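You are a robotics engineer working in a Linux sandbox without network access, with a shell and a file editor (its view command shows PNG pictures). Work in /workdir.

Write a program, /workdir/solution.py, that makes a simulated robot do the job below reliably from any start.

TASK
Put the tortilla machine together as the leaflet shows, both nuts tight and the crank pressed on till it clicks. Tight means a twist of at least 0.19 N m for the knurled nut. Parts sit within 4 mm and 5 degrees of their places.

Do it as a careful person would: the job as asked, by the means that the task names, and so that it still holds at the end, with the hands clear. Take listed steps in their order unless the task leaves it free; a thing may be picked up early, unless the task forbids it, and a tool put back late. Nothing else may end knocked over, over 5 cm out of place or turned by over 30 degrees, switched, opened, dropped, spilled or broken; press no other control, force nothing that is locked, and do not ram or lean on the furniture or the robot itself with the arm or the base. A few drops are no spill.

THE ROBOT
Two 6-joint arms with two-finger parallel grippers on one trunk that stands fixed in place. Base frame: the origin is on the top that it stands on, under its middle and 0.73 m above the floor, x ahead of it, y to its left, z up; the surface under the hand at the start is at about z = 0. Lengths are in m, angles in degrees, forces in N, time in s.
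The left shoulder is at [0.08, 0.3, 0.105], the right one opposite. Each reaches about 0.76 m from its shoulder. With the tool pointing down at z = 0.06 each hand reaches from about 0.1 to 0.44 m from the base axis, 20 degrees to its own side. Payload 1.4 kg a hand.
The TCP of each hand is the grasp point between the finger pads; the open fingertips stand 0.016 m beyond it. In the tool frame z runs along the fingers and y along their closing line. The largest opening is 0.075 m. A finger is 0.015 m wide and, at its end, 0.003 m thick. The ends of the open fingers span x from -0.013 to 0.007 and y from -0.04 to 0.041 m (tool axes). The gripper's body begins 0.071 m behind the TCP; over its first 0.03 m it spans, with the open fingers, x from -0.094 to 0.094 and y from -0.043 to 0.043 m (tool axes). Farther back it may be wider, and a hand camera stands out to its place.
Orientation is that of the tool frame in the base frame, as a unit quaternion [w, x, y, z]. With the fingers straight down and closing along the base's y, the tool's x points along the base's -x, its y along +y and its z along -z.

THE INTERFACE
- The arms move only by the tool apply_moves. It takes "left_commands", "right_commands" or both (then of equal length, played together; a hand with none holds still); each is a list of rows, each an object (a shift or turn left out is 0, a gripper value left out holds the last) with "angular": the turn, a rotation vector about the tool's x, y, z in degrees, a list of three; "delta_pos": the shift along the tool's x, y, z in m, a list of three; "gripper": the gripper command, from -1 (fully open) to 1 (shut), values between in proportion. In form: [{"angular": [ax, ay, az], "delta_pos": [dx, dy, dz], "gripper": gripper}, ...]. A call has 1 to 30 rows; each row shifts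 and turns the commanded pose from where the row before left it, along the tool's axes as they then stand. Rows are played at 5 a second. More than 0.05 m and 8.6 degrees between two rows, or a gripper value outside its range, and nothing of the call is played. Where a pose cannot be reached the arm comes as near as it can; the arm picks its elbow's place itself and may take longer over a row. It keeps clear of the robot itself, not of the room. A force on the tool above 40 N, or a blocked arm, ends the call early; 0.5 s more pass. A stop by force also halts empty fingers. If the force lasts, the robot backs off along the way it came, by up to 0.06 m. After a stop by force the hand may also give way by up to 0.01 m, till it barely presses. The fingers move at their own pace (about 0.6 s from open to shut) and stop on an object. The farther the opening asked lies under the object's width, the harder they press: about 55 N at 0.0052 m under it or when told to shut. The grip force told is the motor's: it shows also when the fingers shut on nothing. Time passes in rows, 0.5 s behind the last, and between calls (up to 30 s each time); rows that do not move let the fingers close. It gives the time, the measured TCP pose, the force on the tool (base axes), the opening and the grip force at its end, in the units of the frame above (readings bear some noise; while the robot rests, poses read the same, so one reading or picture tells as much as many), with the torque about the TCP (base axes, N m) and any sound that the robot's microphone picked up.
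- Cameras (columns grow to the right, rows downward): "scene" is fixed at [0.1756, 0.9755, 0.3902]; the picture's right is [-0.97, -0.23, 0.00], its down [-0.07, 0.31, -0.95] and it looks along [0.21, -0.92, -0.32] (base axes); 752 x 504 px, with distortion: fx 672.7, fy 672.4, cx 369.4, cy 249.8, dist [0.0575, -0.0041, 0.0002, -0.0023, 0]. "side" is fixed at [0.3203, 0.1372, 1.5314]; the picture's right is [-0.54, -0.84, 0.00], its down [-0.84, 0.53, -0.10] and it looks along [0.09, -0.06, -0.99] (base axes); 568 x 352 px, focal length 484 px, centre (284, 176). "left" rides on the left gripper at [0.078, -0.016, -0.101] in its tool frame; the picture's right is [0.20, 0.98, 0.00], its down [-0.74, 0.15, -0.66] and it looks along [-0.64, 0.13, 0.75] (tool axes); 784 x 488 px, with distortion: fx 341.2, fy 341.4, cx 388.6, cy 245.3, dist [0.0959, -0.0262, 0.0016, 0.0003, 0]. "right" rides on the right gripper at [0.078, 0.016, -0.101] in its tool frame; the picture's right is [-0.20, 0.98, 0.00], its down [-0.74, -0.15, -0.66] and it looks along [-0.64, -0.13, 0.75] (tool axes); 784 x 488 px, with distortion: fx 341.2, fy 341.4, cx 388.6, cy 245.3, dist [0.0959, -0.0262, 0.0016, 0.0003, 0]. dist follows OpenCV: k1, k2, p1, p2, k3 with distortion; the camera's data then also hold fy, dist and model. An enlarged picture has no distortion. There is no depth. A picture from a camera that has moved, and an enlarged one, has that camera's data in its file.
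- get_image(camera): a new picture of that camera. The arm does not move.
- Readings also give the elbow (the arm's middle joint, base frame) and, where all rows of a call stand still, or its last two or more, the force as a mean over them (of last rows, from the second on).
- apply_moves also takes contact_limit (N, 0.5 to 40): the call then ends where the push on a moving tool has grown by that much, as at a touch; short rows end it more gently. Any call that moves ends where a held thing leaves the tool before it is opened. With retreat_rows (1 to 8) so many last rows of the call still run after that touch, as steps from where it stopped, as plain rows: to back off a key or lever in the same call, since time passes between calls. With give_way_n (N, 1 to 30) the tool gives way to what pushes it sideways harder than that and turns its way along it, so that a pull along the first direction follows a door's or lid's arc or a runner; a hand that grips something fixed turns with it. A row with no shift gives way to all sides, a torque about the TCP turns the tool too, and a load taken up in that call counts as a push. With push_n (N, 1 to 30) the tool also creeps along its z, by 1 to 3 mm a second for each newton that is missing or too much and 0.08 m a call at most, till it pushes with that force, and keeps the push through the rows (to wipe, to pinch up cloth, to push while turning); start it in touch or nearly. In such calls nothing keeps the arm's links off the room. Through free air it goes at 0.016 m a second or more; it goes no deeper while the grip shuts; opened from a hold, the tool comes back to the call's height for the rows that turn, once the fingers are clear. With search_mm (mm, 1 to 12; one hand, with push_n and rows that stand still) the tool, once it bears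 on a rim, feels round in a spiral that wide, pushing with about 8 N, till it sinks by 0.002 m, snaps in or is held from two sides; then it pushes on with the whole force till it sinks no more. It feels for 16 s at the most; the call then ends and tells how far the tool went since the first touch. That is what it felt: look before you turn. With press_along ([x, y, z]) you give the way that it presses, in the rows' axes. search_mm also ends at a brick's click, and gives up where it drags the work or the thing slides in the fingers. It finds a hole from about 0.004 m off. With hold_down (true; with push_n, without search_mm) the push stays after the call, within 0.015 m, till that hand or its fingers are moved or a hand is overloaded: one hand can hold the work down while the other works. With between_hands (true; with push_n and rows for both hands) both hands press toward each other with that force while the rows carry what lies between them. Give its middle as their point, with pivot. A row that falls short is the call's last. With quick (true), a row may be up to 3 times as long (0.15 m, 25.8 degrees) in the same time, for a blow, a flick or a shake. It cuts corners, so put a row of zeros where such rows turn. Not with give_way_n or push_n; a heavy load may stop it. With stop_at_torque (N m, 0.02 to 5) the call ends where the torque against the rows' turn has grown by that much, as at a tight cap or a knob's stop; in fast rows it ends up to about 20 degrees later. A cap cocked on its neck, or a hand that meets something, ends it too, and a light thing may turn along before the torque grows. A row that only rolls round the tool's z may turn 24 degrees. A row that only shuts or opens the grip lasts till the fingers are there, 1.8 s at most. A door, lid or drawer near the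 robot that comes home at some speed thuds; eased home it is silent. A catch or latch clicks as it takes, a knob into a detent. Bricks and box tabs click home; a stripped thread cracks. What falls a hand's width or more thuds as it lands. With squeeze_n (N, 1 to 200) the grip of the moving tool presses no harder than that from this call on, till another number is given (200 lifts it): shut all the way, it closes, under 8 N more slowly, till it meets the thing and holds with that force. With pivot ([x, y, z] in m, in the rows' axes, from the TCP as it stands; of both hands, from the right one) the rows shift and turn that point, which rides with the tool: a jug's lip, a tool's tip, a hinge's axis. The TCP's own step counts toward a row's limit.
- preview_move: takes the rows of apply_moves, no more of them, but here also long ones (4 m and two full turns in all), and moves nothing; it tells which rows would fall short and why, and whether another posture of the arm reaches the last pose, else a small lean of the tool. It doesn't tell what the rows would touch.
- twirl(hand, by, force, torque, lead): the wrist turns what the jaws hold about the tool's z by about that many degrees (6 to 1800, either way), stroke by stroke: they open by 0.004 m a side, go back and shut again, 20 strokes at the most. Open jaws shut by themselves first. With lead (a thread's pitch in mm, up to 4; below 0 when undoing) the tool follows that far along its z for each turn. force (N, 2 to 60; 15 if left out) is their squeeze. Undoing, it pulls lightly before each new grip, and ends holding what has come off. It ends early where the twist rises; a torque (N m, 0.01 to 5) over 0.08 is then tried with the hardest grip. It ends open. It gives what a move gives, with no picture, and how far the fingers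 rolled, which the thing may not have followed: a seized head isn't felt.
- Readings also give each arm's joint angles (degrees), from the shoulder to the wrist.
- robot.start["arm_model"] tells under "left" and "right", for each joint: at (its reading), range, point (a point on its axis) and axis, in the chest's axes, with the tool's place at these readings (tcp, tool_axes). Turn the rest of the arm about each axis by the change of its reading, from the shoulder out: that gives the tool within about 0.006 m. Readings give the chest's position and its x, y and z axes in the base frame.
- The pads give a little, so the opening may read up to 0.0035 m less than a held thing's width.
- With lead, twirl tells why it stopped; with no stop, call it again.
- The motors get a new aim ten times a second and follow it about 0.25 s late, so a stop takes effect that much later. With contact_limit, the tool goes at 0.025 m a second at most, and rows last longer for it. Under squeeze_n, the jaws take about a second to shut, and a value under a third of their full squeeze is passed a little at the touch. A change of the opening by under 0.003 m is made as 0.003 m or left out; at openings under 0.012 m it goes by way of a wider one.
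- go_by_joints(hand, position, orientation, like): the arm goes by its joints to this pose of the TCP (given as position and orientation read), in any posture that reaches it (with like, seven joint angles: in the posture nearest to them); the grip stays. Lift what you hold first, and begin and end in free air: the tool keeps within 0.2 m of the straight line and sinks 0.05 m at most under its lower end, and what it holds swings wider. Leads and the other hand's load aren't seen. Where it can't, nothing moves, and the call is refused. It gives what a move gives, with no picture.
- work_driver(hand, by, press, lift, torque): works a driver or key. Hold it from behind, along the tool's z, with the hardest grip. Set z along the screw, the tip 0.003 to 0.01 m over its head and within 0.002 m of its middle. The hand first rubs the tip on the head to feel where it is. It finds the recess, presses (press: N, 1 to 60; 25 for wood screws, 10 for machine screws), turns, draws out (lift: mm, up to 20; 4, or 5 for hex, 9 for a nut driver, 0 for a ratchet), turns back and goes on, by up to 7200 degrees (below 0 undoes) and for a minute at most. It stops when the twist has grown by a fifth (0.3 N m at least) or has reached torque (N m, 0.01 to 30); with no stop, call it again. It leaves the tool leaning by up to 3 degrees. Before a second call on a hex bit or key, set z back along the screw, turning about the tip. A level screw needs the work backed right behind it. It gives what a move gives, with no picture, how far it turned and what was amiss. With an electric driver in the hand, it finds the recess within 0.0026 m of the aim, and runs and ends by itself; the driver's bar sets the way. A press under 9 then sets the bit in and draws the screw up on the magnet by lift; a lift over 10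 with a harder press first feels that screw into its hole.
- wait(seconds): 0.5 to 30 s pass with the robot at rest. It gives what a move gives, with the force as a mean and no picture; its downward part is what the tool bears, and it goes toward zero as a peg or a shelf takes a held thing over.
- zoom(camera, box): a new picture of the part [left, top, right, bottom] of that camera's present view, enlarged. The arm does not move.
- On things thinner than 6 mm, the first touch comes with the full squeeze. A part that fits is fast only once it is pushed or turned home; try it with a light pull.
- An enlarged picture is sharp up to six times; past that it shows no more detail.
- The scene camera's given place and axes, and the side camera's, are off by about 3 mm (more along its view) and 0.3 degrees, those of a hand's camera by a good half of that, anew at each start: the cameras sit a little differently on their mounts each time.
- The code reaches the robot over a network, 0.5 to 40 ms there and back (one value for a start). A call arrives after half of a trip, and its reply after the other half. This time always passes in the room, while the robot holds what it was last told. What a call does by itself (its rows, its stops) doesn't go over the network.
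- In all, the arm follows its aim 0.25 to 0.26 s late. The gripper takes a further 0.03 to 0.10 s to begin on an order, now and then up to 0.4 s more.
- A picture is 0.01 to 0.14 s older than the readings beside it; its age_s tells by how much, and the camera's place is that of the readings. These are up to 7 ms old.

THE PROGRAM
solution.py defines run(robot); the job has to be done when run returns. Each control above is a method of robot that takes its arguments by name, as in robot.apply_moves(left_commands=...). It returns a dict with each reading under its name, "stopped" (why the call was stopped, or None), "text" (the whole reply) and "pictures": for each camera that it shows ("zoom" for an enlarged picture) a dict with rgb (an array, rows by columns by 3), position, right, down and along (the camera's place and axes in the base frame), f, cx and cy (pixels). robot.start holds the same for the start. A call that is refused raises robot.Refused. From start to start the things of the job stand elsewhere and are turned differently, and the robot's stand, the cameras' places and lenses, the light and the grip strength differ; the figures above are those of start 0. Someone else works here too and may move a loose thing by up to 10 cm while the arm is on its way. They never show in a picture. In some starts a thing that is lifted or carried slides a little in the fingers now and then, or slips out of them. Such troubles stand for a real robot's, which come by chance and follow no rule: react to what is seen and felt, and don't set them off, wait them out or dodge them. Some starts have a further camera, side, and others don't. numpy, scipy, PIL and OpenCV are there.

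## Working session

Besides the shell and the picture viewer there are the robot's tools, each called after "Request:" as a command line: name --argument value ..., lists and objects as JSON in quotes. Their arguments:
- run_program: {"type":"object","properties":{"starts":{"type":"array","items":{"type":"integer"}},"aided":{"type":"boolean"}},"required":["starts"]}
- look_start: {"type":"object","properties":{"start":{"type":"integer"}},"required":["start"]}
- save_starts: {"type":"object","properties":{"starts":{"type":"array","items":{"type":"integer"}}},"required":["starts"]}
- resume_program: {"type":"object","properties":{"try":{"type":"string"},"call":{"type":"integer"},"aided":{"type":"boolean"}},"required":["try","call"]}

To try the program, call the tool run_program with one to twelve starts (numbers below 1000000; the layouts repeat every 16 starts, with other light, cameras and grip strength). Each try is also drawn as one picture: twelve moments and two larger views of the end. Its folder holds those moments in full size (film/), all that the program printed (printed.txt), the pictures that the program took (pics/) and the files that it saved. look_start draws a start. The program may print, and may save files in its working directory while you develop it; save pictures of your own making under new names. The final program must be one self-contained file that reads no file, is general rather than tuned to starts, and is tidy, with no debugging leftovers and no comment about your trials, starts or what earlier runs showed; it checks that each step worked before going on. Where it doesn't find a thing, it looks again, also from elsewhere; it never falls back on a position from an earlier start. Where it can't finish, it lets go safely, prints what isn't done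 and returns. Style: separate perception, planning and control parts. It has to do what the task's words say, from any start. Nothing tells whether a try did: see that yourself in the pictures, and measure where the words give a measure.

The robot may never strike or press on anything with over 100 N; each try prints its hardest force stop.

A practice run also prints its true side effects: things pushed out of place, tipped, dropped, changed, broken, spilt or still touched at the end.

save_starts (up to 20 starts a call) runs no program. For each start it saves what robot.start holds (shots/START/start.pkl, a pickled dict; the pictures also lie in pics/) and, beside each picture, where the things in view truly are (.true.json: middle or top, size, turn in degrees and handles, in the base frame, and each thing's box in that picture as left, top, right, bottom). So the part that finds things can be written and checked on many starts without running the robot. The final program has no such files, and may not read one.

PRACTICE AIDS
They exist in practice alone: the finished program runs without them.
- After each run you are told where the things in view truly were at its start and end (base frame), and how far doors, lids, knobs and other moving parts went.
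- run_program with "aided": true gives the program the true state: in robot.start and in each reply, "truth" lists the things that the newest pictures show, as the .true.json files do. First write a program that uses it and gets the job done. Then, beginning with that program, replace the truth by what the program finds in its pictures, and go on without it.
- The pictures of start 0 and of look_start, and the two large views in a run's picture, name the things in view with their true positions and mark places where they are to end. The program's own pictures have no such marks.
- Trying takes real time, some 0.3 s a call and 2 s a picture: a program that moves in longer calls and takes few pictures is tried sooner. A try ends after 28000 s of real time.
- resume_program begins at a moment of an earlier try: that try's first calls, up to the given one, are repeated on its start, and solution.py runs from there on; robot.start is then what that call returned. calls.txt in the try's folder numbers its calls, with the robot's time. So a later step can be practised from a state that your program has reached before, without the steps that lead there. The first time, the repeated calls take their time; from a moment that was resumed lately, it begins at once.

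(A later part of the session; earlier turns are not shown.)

```bash
cd /workdir; cat src/g_plan.py
```

```text
# =============================================================================
# Planning: clearance and paths
# =============================================================================

JOINT_LEVERS = np.array([5.5, 5.5, 5.5, 4.5, 4.0, 4.0]) * MM
AMPLE = 12 * MM


def stride(a, b):
    """About how far the hand travels between two sets of joint angles."""
    return np.linalg.norm((a - b) * JOINT_LEVERS, axis=-1)


def skin(shape, edge_count, spot_count):
    return np.vstack([points[::max(1, len(points) // count)]
                      for points, count in ((shape.points, edge_count), (shape.spots, spot_count))])


FINGERS = skin(Shape(gripper_shape(0.02).solids[1:4]), 130, 50) + [0, 0.01, 0]
CARRIAGE = skin(Shape([box((-94, 10), (-23, 0), (-71, -49))]), 36, 1)
PALM = skin(Shape([box((-94, 10), (-43, 43), (-78, -49)), box((-95, -15), (-29, 29), (-166, -78)),
                   box((72, 98), (-31, 31), (-124, -95)), box((-15, 72), (-14, 14), (-135, -108))]), 260, 160)
WRIST_PARTS = skin(Shape([box((-30, 74), (-35, 35), (-35, 38)), turned(2, [(-30, 30), (96, 30)], centre=(74, 0))]), 70, 110)
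FOREARM_END = skin(Shape([box((150, 245), (-32, 32), (28, 92))]), 30, 20)

TRUNK = Shape([turned(2, [(0, 60), (50, 60), (108, 44)], sides=12),
               tapered([((-22, 22), (-22, 22), 108), ((-190, -146), (-22, 22), 450)])], spacing=0.1)
ARM_FOOT = Shape([turned(2, [(0, 62), (160, 62)], sides=12)], spacing=0.1)
RACK_ROOM = [Shape([Solid((solid.corners[:, None] / MM + 10 * np.vstack([np.eye(3), -np.eye(3)])).reshape(-1, 3))], spacing=0.1)
             for solid in RACK.shape.solids if solid.corners[:, 0].min() < -0.25]


def hand_points(opening):
    """Points on the gripper in the tool's axes, and the extra room that each is given."""
    jaw = np.vstack([FINGERS, CARRIAGE]) - [0, opening / 2, 0]
    margins = np.r_[np.zeros(len(FINGERS)), np.full(len(CARRIAGE), 3 * MM)]
    return np.vstack([jaw, jaw * [1, -1, 1], PALM]), np.r_[margins, margins, np.full(len(PALM), 3 * MM)]


def overreach(points):
    """How far points stand out toward the back of the table, where the leaflet leans."""
    return np.max(points[:, 0] - 0.51 - 0.3 * points[:, 2])


class Space:
    """Tells how much room a hand, and what it holds, has among the known things."""

    def __init__(self, world, hand, load=None, without=(), alone=False):
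        self.tool = world.tools[hand]
        self.load = np.zeros((0, 3)) if load is None else carry(load.place, skin(load.kind.shape, 300, 100))
        things = [(thing.kind.shape, thing.pose) for thing in world.things if thing is not load and thing not in without]
        things += [(gripper_at(75), tool.pose) for tool in world.tools.values() if tool is not self.tool and not alone]
        things += [(TRUNK, np.eye(4))] + [(ARM_FOOT, shift(*arm_base(name)[:2])) for name in HANDS]
        things += [(shape, world.rack) for shape in RACK_ROOM if world.rack is not None]
        self.things = [(shape, inverse(place), carry(place, shape.centre)) for shape, place in things]

    def points(self, q, opening):
        frames = arm_frames(self.tool.hand, self.tool.true_joints(q))
        points, margins = hand_points(opening)
        points = np.vstack([carry(frames[-1] @ self.tool.place, np.vstack([points, self.load])),
                            carry(frames[2], WRIST_PARTS), carry(frames[1], FOREARM_END)]) + self.tool.offset
        return points, np.r_[margins, np.zeros(len(self.load)), np.full(len(WRIST_PARTS) + len(FOREARM_END), 3 * MM)]

    def room(self, q, opening, enough=-1.0):
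        """The least clearance, up to AMPLE; the search ends once it is under enough."""
        points, margins = self.points(q, opening)
        least = min(AMPLE, np.min(points[:, 2] - margins))
        low, high = points.min(axis=0), points.max(axis=0)
        for shape, back, middle in self.things:
            if least < enough:
                break
            if np.linalg.norm(middle - np.clip(middle, low, high)) < shape.radius + AMPLE:
                local = carry(back, points)
                near = np.all(np.abs(local - shape.centre) < shape.half_size + least + 5 * MM, axis=1)
                if near.any():
                    least = min(least, np.min(-shape.depth(local[near]) - margins[near]))
        return least

    def overreach(self, q):
        return overreach(self.points(q, 0.04)[0])

    def waypoints(self, start, goal):
        """Postures above the ends, and then at random ever wider about the way."""
        ends = self.tool.pose_at(start), self.tool.pose_at(goal)
        yield from self.tool.joints_at(np.array([shift(z=rise) @ end for rise in (0.04, 0.09) for end in ends]))
        for size in np.linspace(0.4, 2.5, 500):
            share = np.clip(DICE.uniform(-0.3, 1.3), 0, 1)
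            yield start + share * (goal - start) + size * DICE.normal((0, -9, -3, -3, 0, 0), (9, 10, 12, 12, 7, 14))

    def path(self, start, goal, opening):
        """Joint angles to pass through from start to goal: two trees grow from the ends until they meet."""
        ends = [(q, self.room(q, opening) - MM) for q in (start, goal)]
        farthest = max(self.overreach(start), self.overreach(goal), 0) + 12 * MM

        def free(q):
            need = min(AMPLE - MM, *(room + 0.2 * stride(q, end) for end, room in ends))
            return self.room(q, opening, need) >= need and self.overreach(q) < farthest

        def steps(a, b):
            return np.linspace(a, b, 2 + int(stride(a, b) / (7 * MM)))[1:]

        def grow(tree, target):
            route = min(tree, key=lambda route: stride(route[-1], target))
            way = steps(route[-1], target)
            reached = len(list(itertools.takewhile(free, way)))
            if reached == len(way) or reached > 2:
                tree.append(route + [target if reached == len(way) else way[reached * 3 // 4]])
            return reached == len(way)

        def shortened(route):
            points = [q for a, b in zip(route, route[1:]) for q in np.linspace(a, b, 3, False)] + route[-1:]
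            kept = [0]
            while kept[-1] < len(points) - 1:
                kept.append(next((k for k in range(len(points) - 1, kept[-1] + 1, -1)
                                  if all(map(free, DICE.permutation(steps(points[kept[-1]], points[k]))))), kept[-1] + 1))
            return [points[k] for k in kept]

        trees = [[start]], [[goal]]
        if all(map(free, DICE.permutation(steps(start, goal)))):
            return [goal]
        for count, target in enumerate(self.waypoints(start, goal)):
            near, far = trees[count % 2], trees[1 - count % 2]
            size = len(near)
            if slack(target) > 3:
                grow(near, target)
            if len(near) > size and grow(far, near[-1][-1]):
                return shortened(shortened(trees[1][-1] + trees[0][-1][-2::-1])[::-1])[1:]
        raise Trouble(f"no free way for the {self.tool.hand} hand")


def blindness(world, hand, q, point):
    """How poorly a point is seen from those joint angles."""
    ray = carry(inverse(world.tools[hand].pose_at(q) @ world.cameras[hand].place), point)
    return np.linalg.norm(ray) + 0.4 * np.linalg.norm(unit(ray) - unit([0, -0.3, 1]))


def choose_lookout(world, hand, point):
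    """Joint angles from which an idle hand sees a point well and keeps to its side of the other arm, or None."""
    side, busy, space = side_of(hand), world.tools[other_hand(hand)], Space(world, hand)
    border = np.max(side * Space(world, busy.hand, world.load(busy.hand)).points(busy.q, busy.opening)[0][:, 1])
    postures = [np.r_[yaw, reach, swing, roll] for yaw, reach, swing, roll in itertools.product(
        range(-20, 61, 10), ((-19, 110, 85), (-8, 92, 83), (8, 81, 84), (-2, 95, 68)), (75, 90, 105), range(-60, 61, 30))]
    for q in sorted(postures, key=lambda q: blindness(world, hand, q, point)):
        if (np.min(side * space.points(q, 0.0)[0][:, 1]) > border + 25 * MM
                and space.overreach(q) < 0 and space.room(q, 0.0, AMPLE) >= AMPLE):
            return q
    return None


# =============================================================================
# Planning: grips
# =============================================================================

class Grip:
    """The tool's pose in a part's axes, and the part's width there."""

    def __init__(self, place, width, cost):
        self.place, self.width, self.cost = place, width, cost


def pinches(point, across, width, depth, cost=0.0):
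    """Grips from all sides on a point (mm), closing along a direction, the tips that far past the point."""
    across = unit(across)
    aside = unit(np.cross(across, EY if abs(across[1]) < 0.9 else EX))
    for sign, angle in itertools.product(SIDES, range(0, 360, 10)):
        axes = np.c_[aside, sign * across, np.cross(aside, sign * across)]
        yield Grip(pose(np.array(point) * MM, axes) @ turn(y=angle) @ at(2, 0, depth - 15.5), width * MM, cost)


def round_pinches(point, axis, width, depth, cost=0.0):
    for angle in range(0, 180, 12):
        yield from pinches(point, turn(*angle * np.eye(3)[axis])[:3, 0], width, depth, cost)


def clear_of_part(kind, grip, opening, room):
    points, margins = hand_points(opening)
    points = carry(grip.place, points)
    near = np.all(np.abs(points - kind.shape.centre) < kind.shape.half_size + 4 * MM, axis=1)
    return np.min(-kind.shape.depth(points[near]) - margins[near], initial=1) > room


@functools.lru_cache(maxsize=None)
def grips_of(kind):
    sets = {
        "roller": lambda: [round_pinches((0, 5, 0), 1, 46, 11), round_pinches((0, 5, 0), 1, 46, 6, 0.6)],
        "bearing bar": lambda: [pinches((x, 0, 22.8), EY, 18, depth, abs(x) / 20 + (8 - depth) / 5)
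                                for x in (0, -14, 14, -36, 36) for depth in (8, 5)],
        "nut": lambda: [round_pinches((0, 0, 10), 2, 24.8, 5)],
        "gear guard": lambda: [pinches((x, -4, 96.8), EY, 12, depth, abs(x) / 60 + (16 - depth) / 8)
                               for x in (-36, -24, 24, 36) for depth in (16, 11, 7)]
        + [pinches((x, 0, z), EY, 4, 5, 0.6) for x in (-45, 45) for z in (80, 68, 56)],
        "hopper": lambda: [pinches((0, side * 49.55, 44), EY, 3, 9, 0.3) for side in SIDES]
        + [pinches((side * 35.4, y, 44), EX, 3, 9, abs(y) / 30) for side in SIDES for y in (0, -18, 18)],
        "lid": lambda: [round_pinches((0, 0, 29.5), 2, 25.4, 8)],
        "slide": lambda: [pinches((-59, 0, 21), EY, 38.4, 7), pinches((-59, 0, 22), EX, 5.8, 9)],
        "crank": lambda: [pinches((x, -22.8, 0), EY, 4.8, 5.5, (x - 21.5) / 5) for x in (21.5, 24)],
    }
    return [grip for grip in itertools.chain(*sets["roller" if kind in (WHITE, BLUE) else kind.name]())
            if clear_of_part(kind, grip, grip.width + 4 * MM, 0.8 * MM)]


def pokes(kind, point, direction, force):
    """Poses of the shut fingers, in a part's axes, whose tips push on a point (mm); the harder, the straighter."""
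    aside = unit(np.cross(direction, EZ if abs(direction[2]) < 0.9 else EX))
    straight = pose(rotation=np.c_[aside, np.cross(direction, aside), direction])
    tips, grips = hand_points(0.0)[0], []
    for slant, bearing, roll in itertools.product((20, 35, 47, 58, 68), range(0, 360, 20), range(0, 360, 30)):
        place = straight @ turn(z=bearing) @ turn(y=slant) @ turn(z=roll - bearing)
        points = carry(place, tips)
        foremost = points[(points @ direction > np.max(points[tips[:, 2] > 0] @ direction) - MM) & (tips[:, 2] > 0)]
        grip = Grip(pose(np.array(point) * MM - foremost.mean(axis=0)) @ place, 0.0, (1 + force / 8) * (slant / 45) ** 2)
        if clear_of_part(kind, grip, 0.0, -1.2 * MM):
            grips.append(grip)
    return grips


class Seat:
    """Where a part goes in the machine's axes, and how it gets there.

    It comes in against way_out, halts for a look at each of the stops, and may be let go early.
    The variants are the poses that count as the same, each with its cost. The seat lies where
    the parts in the bearing seats have come to lie; a part is driven on from it to its home.
    """

    def __init__(self, name, kind, place, stops, way_out=EZ, early=0.0, variants=None, home=(0, 0, 0), bearers=(),
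                 play=2.0, aim=1.0):
        self.name, self.kind, self.place, self.bearers = name, kind, place, bearers
        self.play, self.aim = play * MM, aim * MM
        self.stops, self.way_out, self.early = np.array(stops) * MM, np.array(way_out, float), early * MM
        self.variants = variants or [(same, 0.0) for same in kind.same]
        self.home, self.part = at(*home) @ place, None

    def lie(self):
        """The pose of the part that is in this seat; of those that look the same, the one most like its home."""
        return nearest_twin(self.kind, self.part.place, self.home)

    def offset(self):
        """The level shift and turn by which the bearing parts together lie off their homes."""
        if not self.bearers or not all(seat.part for seat in self.bearers):
            return np.eye(4)
        homes = np.vstack([carry(seat.home, seat.kind.shape.corners) for seat in self.bearers])[:, :2]
        lies = np.vstack([carry(seat.lie(), seat.kind.shape.corners) for seat in self.bearers])[:, :2]
        moments = (homes - homes.mean(axis=0)).T @ lies
        angle = np.degrees(np.arctan2(moments[0, 1] - moments[1, 0], np.trace(moments)))
        return shift(*lies.mean(axis=0)) @ turn(z=angle) @ shift(*-homes.mean(axis=0))

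    def pose(self, frame, variant, height=0.0):
        return frame.pose @ self.offset() @ pose(self.way_out * height) @ self.place @ variant

    def only(self, place, like, way_out):
        """A seat at that place, for the part that is already here, turned the way it is."""
        return Seat(self.name, self.kind, place, (10,), way_out, variants=[(inverse(place) @ like, 0.0)], bearers=self.bearers)


def leaned(tool, poses, pivot, most):
    """The poses, tipped outward about a point by as little as brings them into reach."""
    axis, out = unit(np.cross(pivot - arm_base(tool.hand), EZ)), poses.copy()
    for angle in np.linspace(most, 0, 5):
        tipped = pose(pivot) @ turn(*angle * axis) @ pose(-pivot) @ poses
        good = slack(tool.joints_at(tipped)) > 3
        out[good] = tipped[good]
    return out


def posture_costs(tool, poses):
    """Joint angles for tool poses, and a cost for nearness to the joints' limits and for leaning."""
    q = tool.joints_at(poses)
    margin = slack(q)
    lean = np.degrees(np.arccos(np.clip(-poses[..., 2, 2], -1, 1)))
    camera_height = (poses @ [0.097, 0, -0.095, 1])[..., 2]
    cost = (lean / 45) ** 2 + 2 * ramp(margin, 14, 2) ** 2 + 2 * ramp(q[..., 2], 45, 15) ** 2
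    return q, np.where((margin > 2) & (camera_height > 12 * MM) & (lean < 85), cost, np.inf)


def crowding(room, least=0.7 * MM):
    return np.inf if room < least else 3 * ramp(room, 7 * MM, 0) ** 2 + 3 * ramp(room, 2.5 * MM, 0)


class Grasp:
    """A hand and a grip with which a part can be taken and brought to a seat."""

    NEAR, BACK, LIFT, SPARE = 16 * MM, 45 * MM, 28 * MM, 14 * MM

    def __init__(self, hand, grip, variant, release, cost):
        self.hand, self.grip, self.variant, self.release, self.cost = hand, grip, variant, release, cost

    @property
    def opening(self):
        return self.grip.width and self.grip.width + self.SPARE

    def poses(self, tool, thing):
        return taking_poses(tool, thing.pose, self.grip.place[None])[0]

    def in_part_axes(self, cov):
        """A covariance given about the tool's axes, in those of the part held."""
        return adjoint(self.grip.place) @ cov @ adjoint(self.grip.place).T


def taking_poses(tool, part, places):
    """For each grip, the tool's poses on the part, near it, back from it for a look, and with the part lifted."""
    tools, origin = part @ places, part[:3, 3]
    return np.stack([tools, leaned(tool, tools @ shift(z=-Grasp.NEAR), origin, 4),
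                     leaned(tool, tools @ shift(z=-Grasp.BACK), tools[0, :3, 3], 16),
                     leaned(tool, shift(z=Grasp.LIFT) @ tools, origin + Grasp.LIFT * EZ, 8)], axis=1)


def taking_cost(space, grip, joints):
    cost = 0.0
    for q in joints:
        cost = max(cost, crowding(space.room(q, grip.width and grip.width + Grasp.SPARE, 0)))
        if cost == np.inf:
            return cost
    return cost + ramp(max(space.overreach(q) for q in joints[[0, 3]]), 0, 0.1) * 6


def leaving_cost(space, seat, grip, tool):
    """The cost of letting go at the seat, and how far short of it that has to be."""
    best, hover = (np.inf, 0.0), space.tool.joints_at(pose(seat.way_out * seat.stops[0]) @ tool)
    if space.room(hover, grip.width, 3 * MM) < 3 * MM:
        return best
    for release in np.arange(0, seat.early + 0.1 * MM, 1.5 * MM):
        there = pose(seat.way_out * release) @ tool
        poses = np.array([there, pose(seat.way_out * 8 * MM) @ there, there @ shift(z=-10 * MM), there @ shift(z=-25 * MM)])
        cost = 0.0
        for q in space.tool.joints_at(poses):
            cost = max(cost, crowding(space.room(q, grip.width + 4 * MM, 0)) if slack(q) > 0 else np.inf)
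            if cost == np.inf:
                break
        best = min(best, (cost + release / (4 * MM), release))
        if cost < 0.4:
            break
    return best


def choose_grasp(world, thing, seat, grips=None, shunned=()):
    """The cheapest way to take a thing where it lies and bring it to a seat, or None."""
    grips, frame = grips or grips_of(thing.kind), world.all(FRAME)[0]
    places, own = np.array([grip.place for grip in grips]), np.array([grip.cost for grip in grips])
    options, spaces, taking = [], {}, {}
    for hand, tool in world.tools.items():
        spaces[hand] = Space(world, hand, without=[thing], alone=True)
        taking[hand], costs = posture_costs(tool, taking_poses(tool, thing.pose, places))
        costs = own + np.maximum(costs[:, 0], 0.5 * costs.max(axis=1)) + [3 * ((hand, grip) in shunned) for grip in grips]
        usable = np.flatnonzero(np.isfinite(costs))
        for variant, extra in seat.variants:
            goals = np.array([seat.pose(frame, variant, height) for height in (0, seat.stops[0])])
            totals = costs[usable] + extra + posture_costs(tool, goals @ places[usable, None])[1].max(axis=1)
            options += [(total, hand, k, variant) for total, k in zip(totals, usable) if np.isfinite(total)]
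    best, taken, tests = Grasp(None, None, None, 0.0, np.inf), {}, 0
    for total, hand, k, variant in sorted(options, key=first):
        if total > best.cost or tests > (500 if best.hand else 2500):
            break
        if (hand, k) not in taken:
            taken[hand, k] = taking_cost(spaces[hand], grips[k], taking[hand][k])
            tests += 1
        total += taken[hand, k]
        if total < best.cost:
            extra, release = leaving_cost(spaces[hand], seat, grips[k], seat.pose(frame, variant) @ grips[k].place)
            tests += 1
            if total + extra < best.cost:
                best = Grasp(hand, grips[k], variant, release, total + extra)
    return best if best.hand else None


def choose_put(world, thing, seat, grasp):
    """The cheapest way to leave a thing that is already held at a seat, or None."""
    frame, tool, hold = world.all(FRAME)[0], world.tools[grasp.hand], inverse(thing.place)
    space, options = Space(world, grasp.hand, without=[thing], alone=True), []
    for variant, extra in seat.variants:
        goals = np.array([seat.pose(frame, variant, height) for height in (0, seat.stops[0])]) @ hold
        cost = extra + posture_costs(tool, goals)[1].max()
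        if np.isfinite(cost):
            extra, release = leaving_cost(space, seat, grasp.grip, goals[0])
            options.append(Grasp(grasp.hand, grasp.grip, variant, release, cost + extra))
    return min((option for option in options if np.isfinite(option.cost)), key=lambda option: option.cost, default=None)


def widest_arc(space, nut, grip):
    """The turns of a nut's pose (degrees, clockwise) over the widest arc that a hand can follow in that grip."""
    angles = np.arange(180, -180, -6)
    joints = space.tool.joints_at(np.array([nut @ turn(z=angle) @ grip.place for angle in angles]))
    good = np.array([slack(q) > 5 and space.room(q, grip.width + 6 * MM, 0) > 0.5 * MM for q in joints])
    runs = [list(run) for fine, run in itertools.groupby(range(2 * len(angles)), lambda k: good[k % len(angles)]) if fine]
    return 180 - 6 * np.array(max(runs, key=len, default=[])[:29])


def choose_stroke(world, nut):
    """The hand, the grip and the arc for turning a nut that stands on its stud."""
    options = []
    for hand, lean in itertools.product(HANDS, (14, 22, 30)):
        grip = Grip(at(z=11) @ turn(y=180 - lean) @ at(2, 0, -10.5), 24.8 * MM, lean / 3)
        arc = widest_arc(Space(world, hand, without=[nut], alone=True), upright(nut.pose, nut.pose[2, 3]), grip)
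        options.append((grip.cost - 6 * len(arc), hand, grip, arc))
    return min(options, key=first)[1:]


def lay_by(world, thing):
    """A seat on the bare table where a part can be set down, best as it will lie in the machine."""
    frame, kind, spots = world.all(FRAME)[0], thing.kind, []
    others = [(other.kind.shape, inverse(other.pose)) for other in world.things if other is not thing]
    for x, y in itertools.product(np.arange(0.15, 0.47, 0.03), np.arange(-0.2, 0.21, 0.05)):
        for yaw in range(-180, 180, 30):
            place = shift(x, y) @ turn(z=yaw) @ kind.rests[0]
            points = carry(place, skin(kind.shape, 40, 20)) * [1, 1, 0] + [0, 0, 4 * MM]
            if all(shape.depth(carry(back, points)).max() < -18 * MM for shape, back in others):
                askew = min(gap(turn(z=yaw), same)[1] for same in kind.same) if kind is not NUT else 0
                spots.append((inverse(frame.pose) @ place, askew / 20 + 8 * abs(x - 0.18)))
    return Seat("free spot", kind, np.eye(4), (16,), variants=sorted(spots, key=lambda spot: spot[1])[:90], play=10, aim=10)


def spins(axis, angles, cost):
    return [(turn(*angle * np.eye(3)[axis]), cost(angle)) for angle in angles]


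def leaflet():
    """The seats in the leaflet's order; nuts, slide and crank are first set down short of their homes."""
    rolled = spins(1, range(-180, 180, 15), lambda angle: min(abs(angle) / 6, 5))
    turned_nut = spins(2, range(0, 360, 15), lambda angle: 0.0)
    swung = spins(1, range(-30, 211, 15), lambda angle: abs(angle - 90) / 90)
    white = Seat("white roller", WHITE, at(SLOT_X, 0, AXLE_Z), (58, 31), variants=rolled)
    blue = Seat("blue roller", BLUE, at(-SLOT_X, 0, AXLE_Z), (58, 31), early=7.5, variants=rolled)
    bars = [Seat("bearing bar", BAR, at(0, side * WALL_Y, WALL_TOP - 18.9), (34, 22.5), early=4.5) for side in SIDES]
    nuts = [Seat("nut", NUT, at(0, side * WALL_Y, BAR_TOP + 6.4), (17, 7), variants=turned_nut, home=-6.4 * EZ)
            for side in SIDES]
    guard = Seat("gear guard", GUARD, at(0, 95.1, 11.8), (52, 41.5), early=13.5)
    hopper = Seat("hopper", HOPPER, at(0, 0, BAR_TOP - 8), (26, 11.5), bearers=bars)
    lid = Seat("lid", LID, at(0, 0, BAR_TOP + 36.2), (22, 11), bearers=[hopper])
    slide = Seat("slide", SLIDE, at(-50, 0, 11.8), (80, 68), way_out=(-1, 0, 0.12), early=12, home=46.7 * EX)
    crank = Seat("crank", CRANK, at(SLOT_X, -88, AXLE_Z), (30, 17), way_out=-EY, variants=swung, home=2 * EY,
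                 bearers=[white], play=3.5, aim=0.6)
    return [white, blue, *bars, *nuts, guard, hopper, lid, slide, crank]
```

```bash
cd /workdir; cat src/d_vision.py; cat devrun.py lg.sh sub.py dl.py
```

```text
# =============================================================================
# Perception: matching a model to one picture
# =============================================================================

DICE = np.random.default_rng(0)

# Hue (degrees in Lab), its spread, and the range of saturation of each coloured tone.
TONES = {"red": (36, 9, 0.68, 2.0), "brown": (44, 12, 0.3, 0.62), "blue": (279, 18, 0.32, 2.0),
         "yellow": (87, 8, 0.6, 2.0), "brass": (78, 16, 0.5, 2.0), "wood": (72, 8, 0.27, 0.48)}


def ramp(values, start, end):
    return np.clip((values - start) / (end - start), 0, 1)


class View:
    """A picture without distortion, and what is read from it."""

    WAYS = 8

    def __init__(self, picture, cast=(1, 1, 1)):
        rgb = picture["rgb"]
        self.height, self.width = rgb.shape[:2]
        self.focus = np.array([picture["f"], picture.get("fy", picture["f"])])
        self.middle = np.array([picture["cx"], picture["cy"]]) - 0.5
        lens = np.array([[self.focus[0], 0, self.middle[0]], [0, self.focus[1], self.middle[1]], [0, 0, 1]])
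        us, vs = cv2.initUndistortRectifyMap(lens, np.array(picture.get("dist", np.zeros(5)), float), None, lens,
                                             (self.width, self.height), cv2.CV_32FC1)
        self.valid = (us > 3) & (us < self.width - 4) & (vs > 3) & (vs < self.height - 4)
        self.valid[:3] = self.valid[-3:] = self.valid[:, :3] = self.valid[:, -3:] = False
        self.rgb = cv2.remap(rgb, us, vs, cv2.INTER_CUBIC, borderMode=cv2.BORDER_REPLICATE)
        balanced = self.rgb.astype(np.float32) / np.float32(255 * np.asarray(cast))
        self.lab = cv2.GaussianBlur(cv2.cvtColor(balanced.clip(0, 1), cv2.COLOR_RGB2Lab), (0, 0), 0.7)
        self.maps, self.edges = {}, (None, None)

    def pixels(self, points):
        return points[..., :2] / np.maximum(points[..., 2:], 1e-3) * self.focus + self.middle

    def cells(self, points):
        """Row and column of points in the camera's axes; points outside fall on the border."""
        uv = self.pixels(points) + 0.5
        return (np.clip(uv[..., 1], 0, self.height - 1).astype(np.intp),
                np.clip(uv[..., 0], 0, self.width - 1).astype(np.intp))

    def tone(self, name):
        """How well each pixel fits a tone, from 0 to 1."""
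        if name not in self.maps:
            light, a, b = cv2.split(cv2.GaussianBlur(self.lab, (0, 0), 0.8))
            saturation = np.hypot(a, b) / (light + 16)
            hue = np.degrees(np.arctan2(b, a))
            if name in TONES:
                middle, width, low, high = TONES[name]
                off = np.abs((hue - middle + 180) % 360 - 180)
                fits = (ramp(off, 2 * width, width) * ramp(saturation, low - 0.1, low)
                        * ramp(saturation, high + 0.1, high))
            else:
                green = ramp(-a / (light + 16), 0.05, 0.1)
                grey = ramp(saturation, 0.33, 0.22) * (1 - green)
                fits = {"white": grey * ramp(light, 25, 40), "steel": grey * ramp(light, 12, 22),
                        "black": ramp(light, 40, 28)}[name]
            self.maps[name] = fits.astype(np.float16)
        return self.maps[name]

    def slope(self):
        return np.hypot(*(cv2.Sobel(self.lab[..., 0], cv2.CV_32F, *order, scale=1 / 8) for order in ((1, 0), (0, 1))))

    def edge_map(self, reach):
        """For each way an edge can run, whether one runs that way within reach pixels."""
        if reach != self.edges[0]:
            dx, dy = (cv2.Sobel(self.lab, cv2.CV_32F, *order, scale=1 / 8) for order in ((1, 0), (0, 1)))
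            xx, yy, xy = (cv2.GaussianBlur(np.sum(m, axis=2), (0, 0), 1.2) for m in (dx * dx, dy * dy, dx * dy))
            power = np.hypot(xx - yy, 2 * xy)
            way = np.arctan2(2 * xy, xx - yy) + np.pi
            layers = []
            for k in range(self.WAYS):
                layer = power / (power + 3) * ramp(np.cos(way - 2 * np.pi * k / self.WAYS), 0.55, 0.9)
                layer = cv2.dilate(layer.astype(np.float32), np.ones((reach | 1, reach | 1), np.uint8))
                layers.append(cv2.GaussianBlur(layer, (0, 0), reach / 3))
            layers = np.array(layers)
            self.edges = reach, (layers - 0.7 * layers.mean(axis=0)).astype(np.float16)
        return self.edges[1].astype(np.float32)

    def free_of(self, covers):
        """The pixels that none of the shapes, given with their poses before the camera, covers."""
        mask = np.zeros((self.height, self.width), np.uint8)
        for shape, place in covers:
            for solid in shape.solids:
                corners = carry(place, solid.corners)
                if corners[:, 2].max() > 0.01:
                    corners[:, 2] = np.maximum(corners[:, 2], 0.005)
                    cv2.fillConvexPoly(mask, cv2.convexHull(np.round(self.pixels(corners)).astype(np.int32)), 1)
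        return self.valid & (cv2.dilate(mask, np.ones((5, 5), np.uint8)) == 0)


def facing_edges(shape, eye):
    rays = eye - shape.points
    first, second = np.sum(rays * shape.normal1, axis=1) > 0, np.sum(rays * shape.normal2, axis=1) > 0
    return np.flatnonzero(np.where(shape.sharp, first | second, first ^ second))


def facing_spots(shape, eye):
    """Spots of a known tone that face the eye; polished steel shows its tone on top alone."""
    facing = np.sum(unit(eye - shape.spots) * shape.spot_normals, axis=1) > 0.2
    mirror = (shape.spot_tones == "steel") & (shape.spot_normals[:, 2] < 0.5)
    return np.flatnonzero(facing & ~mirror & (shape.spot_tones != ""))


def in_sight(view, shape, place, points, covers):
    """Which of the shape's points the picture shows."""
    seen = carry(place, points)
    shown = (seen[:, 2] > 0.02) & view.valid[view.cells(seen)]
    shown[shown] = ~shape.hides(inverse(place)[:3, 3], points[shown])
    for other, where, grow in covers:
        back = inverse(where)
        shown[shown] = ~other.hides(back[:3, 3], carry(back, seen[shown]), grow)
    return shown


class Edges:
    """The model's visible edges at one pose, and the picture's contrast across each."""

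    def __init__(self, view, shape, place, covers, reach):
        chosen = facing_edges(shape, inverse(place)[:3, 3])
        seen = carry(place, shape.points[chosen])
        step = view.pixels(seen + shape.length[chosen, None] * shape.along[chosen] @ place[:3, :3].T) - view.pixels(seen)
        size = np.minimum(np.linalg.norm(step, axis=1), 12)
        keep = np.diff(np.floor(np.r_[0, np.cumsum(size)] / 3)) > 0
        keep[keep] = in_sight(view, shape, place, shape.points[chosen[keep]], covers)
        chosen, seen, along = chosen[keep], seen[keep], unit(step[keep])
        self.reach, self.size, self.pixels = reach, np.maximum(size[keep], 3), view.pixels(seen)
        across = np.c_[-along[:, 1], along[:, 0]]
        rate = np.c_[across, -np.sum(across * seen[:, :2], axis=1) / seen[:, 2]] * view.focus[0] / seen[:, 2:]
        rate = rate @ place[:3, :3]
        self.rates = np.c_[rate, np.cross(shape.points[chosen], rate)]
        if len(chosen):
            line = self.pixels[:, None] + np.arange(-reach - 1, reach + 2)[None, :, None] * across[:, None]
            strips = [cv2.remap(view.lab, (line + aside * along[:, None]).astype(np.float32), None, cv2.INTER_LINEAR,
                                borderMode=cv2.BORDER_REPLICATE) for aside in (-1.5, 0, 1.5)]
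            profile = sum(strips) / 3
            contrast = np.linalg.norm(profile[:, 2:] - profile[:, :-2], axis=2) / 2
            lengthwise = np.linalg.norm(strips[2] - strips[0], axis=2)[:, 1:-1] / 3
            self.contrast = contrast * ramp(lengthwise / (contrast + 0.5), 0.6, 0.25)
            before, here, after = contrast[:, :-2], contrast[:, 1:-1], contrast[:, 2:]
            peak = (here > before) & (here >= after) & (here > 0.8)
            self.offsets = (np.arange(1 - reach, reach)
                            + peak * 0.5 * (before - after) / np.minimum(before - 2 * here + after, -1e-6))
            self.strength = peak * np.minimum(self.contrast[:, 1:-1] / 3, 1.5) ** 1.5

    def best_twist(self, start, cov):
        """Tries twists at random, ever nearer to the best, for the one that lies on most contrast."""
        some = np.arange(0, len(self.rates), max(1, len(self.rates) // 250))
        merit = np.minimum(self.contrast[some] / 3, 1)
        merit -= merit.mean(axis=1, keepdims=True)
        best = start
        for k in range(6):
            soft = cv2.GaussianBlur(merit, (0, 1), max(0.7, self.reach / 10 * 0.7 ** k), sigmaY=0.01)
            soft[:, [0, -1]] = 0
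            twists = best + DICE.normal(size=(1200, 6)) @ np.linalg.cholesky(cov + 1e-14 * np.eye(6)).T
            twists[0] = best
            cells = np.clip(twists @ self.rates[some].T + self.reach + 0.5, 0, 2 * self.reach).astype(np.intp)
            order = np.argsort(-soft[np.arange(len(some)), cells].mean(axis=1))[:40]
            best, cov = twists[order[0]], 0.8 * np.cov(twists[order].T) + 0.05 * cov
        return best

    def pair(self, twist, blur, aside=0.0):
        """The offset of the picture's edge that goes with each sample, and the trust in it."""
        pull = self.strength * np.exp(-0.5 * ((self.offsets - (self.rates @ twist + aside)[:, None]) / blur) ** 2)
        total = pull.sum(axis=1)
        nearest = self.offsets[np.arange(len(pull)), pull.argmax(axis=1)]
        offsets = nearest if blur < 1.6 else (pull * self.offsets).sum(axis=1) / (total + 1e-9)
        return offsets, total / (total + 0.15)


class Match:
    """A fitted pose before the camera, what the edges tell about it, and how well they fit."""

    def __init__(self, place, knowledge=np.zeros((6, 6))):
        self.place, self.knowledge, self.pull = place, knowledge, np.zeros(6)
        self.support = self.tint = self.clutter = self.length = self.reach = 0.0
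        self.taken = False

    @property
    def merit(self):
        return self.support * ramp(self.tint, -0.1, 0.75) * ramp(self.clutter, 1.5, 0.1) * ramp(self.length, 10, 50)

    def credible(self, least):
        """The wider the search was, the better a match has to be."""
        return self.merit > least + 0.13 * ramp(self.reach, 8, 30)


def match(view, shape, guess, cov, covers=()):
    """Fits the shape's edges to the picture, from a guess with the given covariance."""
    prior, place, reach = np.linalg.inv(cov), guess, None
    edges = Edges(view, shape, place, covers, 2)
    if len(edges.size) < 8:
        return Match(guess)
    widest = int(np.clip(2.8 * np.sqrt(np.mean(np.sum(edges.rates @ cov * edges.rates, axis=1))), 6, 56))
    for reach in sorted({widest, max(widest // 2, 5), max(widest // 4, 5), 4}, reverse=True) + [4]:
        edges = Edges(view, shape, place, covers, reach)
        if len(edges.size) < 8:
            return Match(guess)
        rates, moved, twist = edges.rates, to_twist(inverse(guess) @ place), np.zeros(6)
        if reach > 7:
            twist = edges.best_twist(twist, np.linalg.inv(prior + rates.T @ rates / len(rates) / (reach / 3.5) ** 2))
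        for blur in np.geomspace(max(reach / 7, 1.3), max(reach / 12, 0.8), 5):
            offsets, trust = edges.pair(twist, blur)
            weights = trust * edges.size / 8 / blur ** 2
            knowledge = rates.T @ (rates * weights[:, None])
            twist = np.linalg.solve(knowledge + prior, rates.T @ (weights * offsets) - prior @ moved)
        place = place @ from_twist(twist)
    found = Match(place)
    found.knowledge, found.pull = knowledge, rates.T @ (weights * (offsets - rates @ twist))
    found.support = np.average(edges.pair(twist, 0.7)[1], weights=edges.size)
    found.length, found.reach = edges.size.sum(), widest
    spots = facing_spots(shape, inverse(place)[:3, 3])
    spots = spots[in_sight(view, shape, place, shape.spots[spots], covers)]
    rows, columns = view.cells(carry(place, shape.spots[spots]))
    fits = [view.tone(name)[row, column] for name, row, column in zip(shape.spot_tones[spots], rows, columns)]
    found.tint = np.mean(fits, dtype=float) if len(fits) > 3 else 0.6
    inner = np.linalg.norm(np.c_[columns, rows][:, None] - edges.pixels, axis=2).min(axis=1, initial=99) > 3.5
    inner &= (shape.spot_tones[spots] != "steel") | (shape.spot_normals[spots, 2] > 0.999)
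    found.clutter = np.sum(ramp(view.slope[rows, columns][inner], 2, 4)) / (inner.sum() + 3)
    return found


@functools.lru_cache(maxsize=None)
def sketch(shape, bearing, rise, edge_count=56, spot_count=16):
    """A few edge samples and spots that show when the shape is seen from that direction."""
    bearing, rise = np.radians([bearing, rise])
    eye = shape.centre + 0.3 * np.array([np.cos(bearing) * np.cos(rise), np.sin(bearing) * np.cos(rise), np.sin(rise)])
    edges, spots = facing_edges(shape, eye), facing_spots(shape, eye)
    edges, spots = edges[~shape.hides(eye, shape.points[edges])], spots[~shape.hides(eye, shape.spots[spots])]
    if not len(spots):
        spots = np.flatnonzero(shape.spot_tones != "")
    lengths = np.cumsum(shape.length[edges])
    return (edges[np.searchsorted(lengths, (np.arange(edge_count) + 0.5) / edge_count * lengths[-1])],
            spots[np.arange(spot_count) * len(spots) // spot_count])


def scan(view, camera, kind, rest, area, free, count=3):
    """The likeliest places on the table for a part lying that way, by its tones and edges."""
    shape, back = kind.shape, inverse(camera)
    step = float(np.clip(shape.radius / 13, 2.5 * MM, 10 * MM))
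    grid = np.stack(np.meshgrid(*(np.arange(*ends, step) for ends in area), [4 * MM]), axis=-1).reshape(-1, 3)
    names, counts = np.unique(shape.spot_tones[shape.spot_tones != ""], return_counts=True)
    tones = np.array([np.where(free, view.tone(name), np.nan) for name in names], np.float32)
    tone_of = np.searchsorted(names, shape.spot_tones).clip(0, len(names) - 1)
    middles = carry(back, grid + carry(rest, shape.centre))
    near = max(3, int(0.8 * shape.radius * view.focus[0] / 0.3)) | 1
    hint = cv2.blur(np.nan_to_num(tones[counts.argmax()]), (near, near))[view.cells(middles)]
    inside = np.all(np.abs(view.pixels(middles) - view.middle) < view.middle + near / 2, axis=1)
    grid = grid[inside & (hint > 0.04) & (middles[:, 2] > 0.04) & (np.linalg.norm(middles, axis=1) < 0.52)]
    edges = np.where(free, view.edge_map(max(3, int(1.3 * step * view.focus[0] / 0.3))), np.nan)
    round_one = kind.axis is not None and abs(rest[2, kind.axis]) > 0.99
    sweep = 360 / len(kind.same) if abs(rest[2, 2]) > 0.99 else 360
    found = []
    for yaw in [0] if round_one else np.linspace(0, sweep, int(np.radians(sweep) * shape.radius / step / 1.7), False):
        way = turn(z=yaw) @ rest
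        rays = unit((camera[:3, 3] - grid - carry(way, shape.centre)) @ way[:3, :3])
        codes = (np.round(np.degrees(np.arctan2(rays[:, 1], rays[:, 0])) / 15) * 100
                 + np.round(np.degrees(np.arcsin(rays[:, 2])) / 15) + 50).astype(int)
        codes, which = np.unique(codes, return_inverse=True)
        if not len(codes):
            continue
        sketches = [sketch(shape, code // 100 * 15, (code % 100 - 50) * 15) for code in codes]
        origins, before = (grid @ back[:3, :3].T).astype(np.float32), back @ way
        spots = np.array([s[1] for s in sketches])[which]
        tint = seen_mean(tones[(tone_of[spots], *view.cells(carry(before, shape.spots)[spots] + origins[:, None]))])
        good = np.flatnonzero(tint > 0.4)
        samples = np.array([s[0] for s in sketches])[which[good]]
        scores = edge_fit(view, edges, shape, before, samples, origins[good]) * ramp(tint[good], 0.1, 0.8)
        found += [(scores[k], pose(grid[good[k]]) @ way) for k in np.argsort(-scores)[:60]]
    best = []
    for score, place in sorted(found, key=lambda entry: -entry[0]):
        if score > 0.12 and len(best) < count and not any(alike(kind, place, other) for _, other in best):
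            best.append((score, place))
    return best


def edge_fit(view, edges, shape, place, samples, shifts):
    """For each shift of the shape before the camera, how well its edge samples lie on the picture's edges."""
    seen = carry(place, shape.points)[samples] + shifts[:, None]
    along = (shape.along @ place[:3, :3].T)[samples]
    run = along[..., :2] - seen[..., :2] * along[..., 2:] / seen[..., 2:]
    ways = np.round(np.arctan2(run[..., 1], run[..., 0]) / np.pi * View.WAYS).astype(np.intp) % View.WAYS
    return seen_mean(edges[(ways, *view.cells(seen))])


def seen_mean(values):
    """The mean of each row over the samples in sight; rows that are largely hidden count less."""
    shown = np.isfinite(values).sum(axis=1)
    return np.nansum(values, axis=1) / np.maximum(shown, 0.6 * values.shape[1])


def alike(kind, a, b, leeway=1.0):
    apart = np.linalg.norm(carry(a, kind.shape.centre) - carry(b, kind.shape.centre))
    return (apart < leeway * (0.2 * kind.shape.radius + 5 * MM)
            and gap(nearest_twin(kind, a, b), b)[1] < 20 * leeway)
"""dev harness: logging, overlays, checkpoints"""
import os,io,traceback
from devtools import *
import dl
KINDS={('K',n):k for n,k in vars(dl).items() if isinstance(k,Kind)}
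class Pk(pickle.Pickler):
    def persistent_id(s,o):
        if isinstance(o,Kind): return [n for n,k in KINDS.items() if k is o][0] if o in KINDS.values() else ('S',o.name)
        if isinstance(o,Proxy): return ('R','')
class Un(pickle.Unpickler):
    def persistent_load(s,p):
        p=tuple(p)
        return s.robot if p[0]=='R' else KINDS[p] if p[0]=='K' else [k for k in STORED.values() if k.name==p[1]][0]
class Proxy:
    def __init__(s,r): s.r=r; s.n=0; s.start=r.start; s.Refused=r.Refused; s.t=0; s.truth=None
    def __getattr__(s,name):
        f=getattr(s.r,name)
        def g(**k):
            s.n+=1; rep=f(**k); s.t=rep.get('t',s.t)
            if name=='apply_moves':
                with open('moves.pkl','ab') as fh: pickle.dump((s.n,k,{a:b for a,b in rep.items() if a not in('pictures','truth')},[t.kind.name for t in CUR['job'].world.things if isinstance(t.parent,Tool)]),fh)
            if rep.get('truth') and name in('get_image',): s.truth=rep['truth']
            if any(w in rep.get('text','').lower() for w in('click','sound','thud','crack','hear')): log('SOUND',[l for l in rep['text'].split('\n') if any(w in l.lower() for w in('click','sound','thud','crack','hear'))])
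            if s.t>CUR.get('limit',1500): raise SystemError('time limit')
            if rep.get('stopped'): log('STOP',name,rep['stopped'])
            for key in rep:
                if key not in SEEN and not key.startswith(('left_','right_','left j','right j')): log('KEY',key,rep[key])
            return rep
        return g
CUR={}; SEEN={'stops so far','taken','t','pictures','text','stopped','truth','chest position','chest axes'}
def log(*a):
    r=CUR.get('r'); line='[%d %.0fs] '%(r.n,r.t) if r else ''
    with open('log.txt','a') as f: print(line+' '.join(map(str,a)),file=f)
def mm(T): t=to_twist(T); return '(%.1f %.1f %.1f|%.1f %.1f %.1f)'%(*t[:3]*1e3,*np.degrees(t[3:]))
def sig(C): d=np.sqrt(np.diag(C)); return 's(%.1f %.1f %.1f|%.1f %.1f %.1f)'%(*d[:3]*1e3,*np.degrees(d[3:]))
def wrap(cls,name,before=None,after=None):
    f=getattr(cls,name)
    def g(s,*a,**k):
        if before: before(s,*a,**k)
        out=f(s,*a,**k)
        if after: after(s,out,*a,**k)
        return out
    setattr(cls,name,g)
def after_track_all(s,out,hand,view,sought=None,slack=None):
    r=CUR['r']
    if r.n!=CUR.get('lastpic'):
        CUR['lastpic']=r.n; os.makedirs('ov',exist_ok=True); cv2.imwrite('ov/%04d.jpg'%r.n,world_overlay(s.world,hand,view),[1,88])
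    if sought is not None:
        w=s.world; fr=w.all(FRAME)[0]
        log(' look',hand[0],sought.kind.name,'merit %.2f'%out.merit,'' if out.taken else 'NOT TAKEN','moved',mm(inverse(CUR['before'])@w.between(fr,sought)[0]),'at',mm(w.between(fr,sought)[0]),sig(w.doubt(fr,sought)),'frame %.2f'%CUR.get('fm',-1))
def before_track_all(s,hand,view,sought=None,slack=None):
    CUR['fm']=-1
    if sought is not None: CUR['before']=s.world.between(s.world.all(FRAME)[0],sought)[0]
def after_track(s,out,hand,view,thing,slack=None,loose=None):
    if thing.kind is FRAME: CUR['fm']=out.merit*(1 if out.taken else -1)
wrap(Sight,'track_all',before_track_all,after_track_all); wrap(Sight,'track',None,after_track)
wrap(Hands,'set_fingers',None,lambda s,out,hand,o,**k:log(' fingers',hand[0],'%.1f -> %.1f'%(o*1e3,out*1e3),'F',s.reply[hand+'_gripper_force']))
def force(s,hand): return np.round(s.hands.reply.get(hand+'_contact_force'),0)
wrap(Worker,'lower',None,lambda s,out,thing,seat,grasp,a,b:log(' lower %.1f->%.1f: %.1f'%(a*1e3,b*1e3,out*1e3),force(s,grasp.hand)))
wrap(Worker,'wiggle',None,lambda s,out,thing,seat,grasp,h:log(' wiggle',out))
def after_approach(s,g,thing,seat,grips=None):
    if g is None: log('approach: no grasp'); return
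    log('approach',seat.name,g.hand,'c%.1f rel%.1f w%.1f'%(g.cost,g.release*1e3,g.grip.width*1e3),mm(g.grip.place))
wrap(Worker,'approach',None,after_approach)
Job.felt=lambda s,hand,d,got:log(' push %.1f got %.1f'%(d*1e3,got*1e3),force(s,hand),np.round(joints_for(hand,s.hands.aim[hand])-s.world.tools[hand].q,1))
wrap(Job,'straighten',lambda s,seat:log('straighten from %.1f'%(askew(seat)*1e3),mm(seat.part.place)),lambda s,out,seat:log('straightened %.1f'%(askew(seat)*1e3),mm(seat.part.place)))
wrap(Worker,'post_lookout',None,lambda s,out,hand,thing:log(' lookout',out,np.round(s.world.tools[hand].q)))
def after_send(s,out,hand,rows,**k):
    if k.get('quick'): log(' stroke',len(rows),s.reply[hand+'_contact_force'],s.reply[hand+'_wrist_torque'],'%.1f'%(s.reply[hand+'_opening']*1e3),'lag',mm(inverse(forward(hand,s.wish[hand]))@forward(hand,s.world.tools[hand].q)))
wrap(Hands,'send',None,after_send)
import builtins
dl.print=lambda *a:(log('PRINT',*a),builtins.print(*a))
def save(job,tag):
    r=CUR['r']; os.makedirs('st',exist_ok=True); rep=job.hands.reply; job.hands.reply={k:v for k,v in rep.items() if k!='pictures'}
    with open('st/%d.pkl'%r.n,'wb') as f: Pk(f).dump(job)
    import resource; log('== checkpoint',tag,'cpu %.0f'%time.process_time(),'mem %.0f'%(resource.getrusage(0).ru_maxrss/1e3))
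def load(path,robot):
    with open(path,'rb') as f: u=Un(f); u.robot=robot; return u.load()
def begin(robot,resume=None):
    r=Proxy(robot); CUR['r']=r
    if resume:
        job=load('/workdir/runs/%s/st/%d.pkl'%resume,r); r.n=resume[1]
        fresh=leaflet()
        for a,b in zip(fresh,job.seats): a.part=b.part
        job.seats=fresh
    else: job=Job(r)
    CUR['job']=job; return job
def survey(job):
    t0=time.time(); job.survey(); s=int(os.getcwd().split('start')[-1].split('_')[0])
    fy=[t for t in truth_list(s) if 'frame' in t['name']][0]['centre'][1]; log('survey %.0fs'%(time.time()-t0),compare(job.world,truth_list(s)),'rack',None if job.world.rack is None else ((job.world.rack[:2,3]-[0.856,fy-0.368])*1e3).round()); save(job,'survey')
def guarded(f):
    def run(robot):
        try: f(robot)
        except Exception: log(traceback.format_exc())
    return run
def true(*names):
    log('   TRUE',[(t['name'].split()[-1],np.round(np.array(t['centre'])*1e3).astype(int).tolist(),t.get('yaw'),t.get('tilt')) for t in CUR['r'].truth or [] if any(n in t['name'] for n in names)])
#!/bin/bash
# lg.sh run from to
grep -v "stops so far\|KEY taken" runs/$1*/log.txt | awk -F'[][ ]' -v a=$2 -v b=$3 '$2>=a && $2<=b' | sed 's/ merit / m/; s/ moved / mv/; s/ frame / f/; s/ s([^)]*)//' | cut -c1-${4:-170}
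def sub(p,a,b):
    p='/workdir/'+p; s=open(p).read(); assert s.count(a)==1,(p,a,s.count(a)); open(p,'w').write(s.replace(a,b))
def between(p,a,b,new):
    p='/workdir/'+p; s=open(p).read(); i=s.index(a); j=s.index(b,i); open(p,'w').write(s[:i]+new+s[j:])
"""dev loader: executes the src pieces"""
import glob,pickle,json,time,sys
for f in sorted(glob.glob('/workdir/src/*.py')): exec(compile(open(f).read(),f,'exec'))
from mont import mont
np.set_printoptions(precision=2,suppress=True,linewidth=190)

import ctypes
def one_thread():
        lib=ctypes.CDLL(p)
        for n in ('scipy_openblas_set_num_threads64_','scipy_openblas_set_num_threads','openblas_set_num_threads','openblas_set_num_threads64_'):
            if hasattr(lib,n): getattr(lib,n)(1)
one_thread()
```

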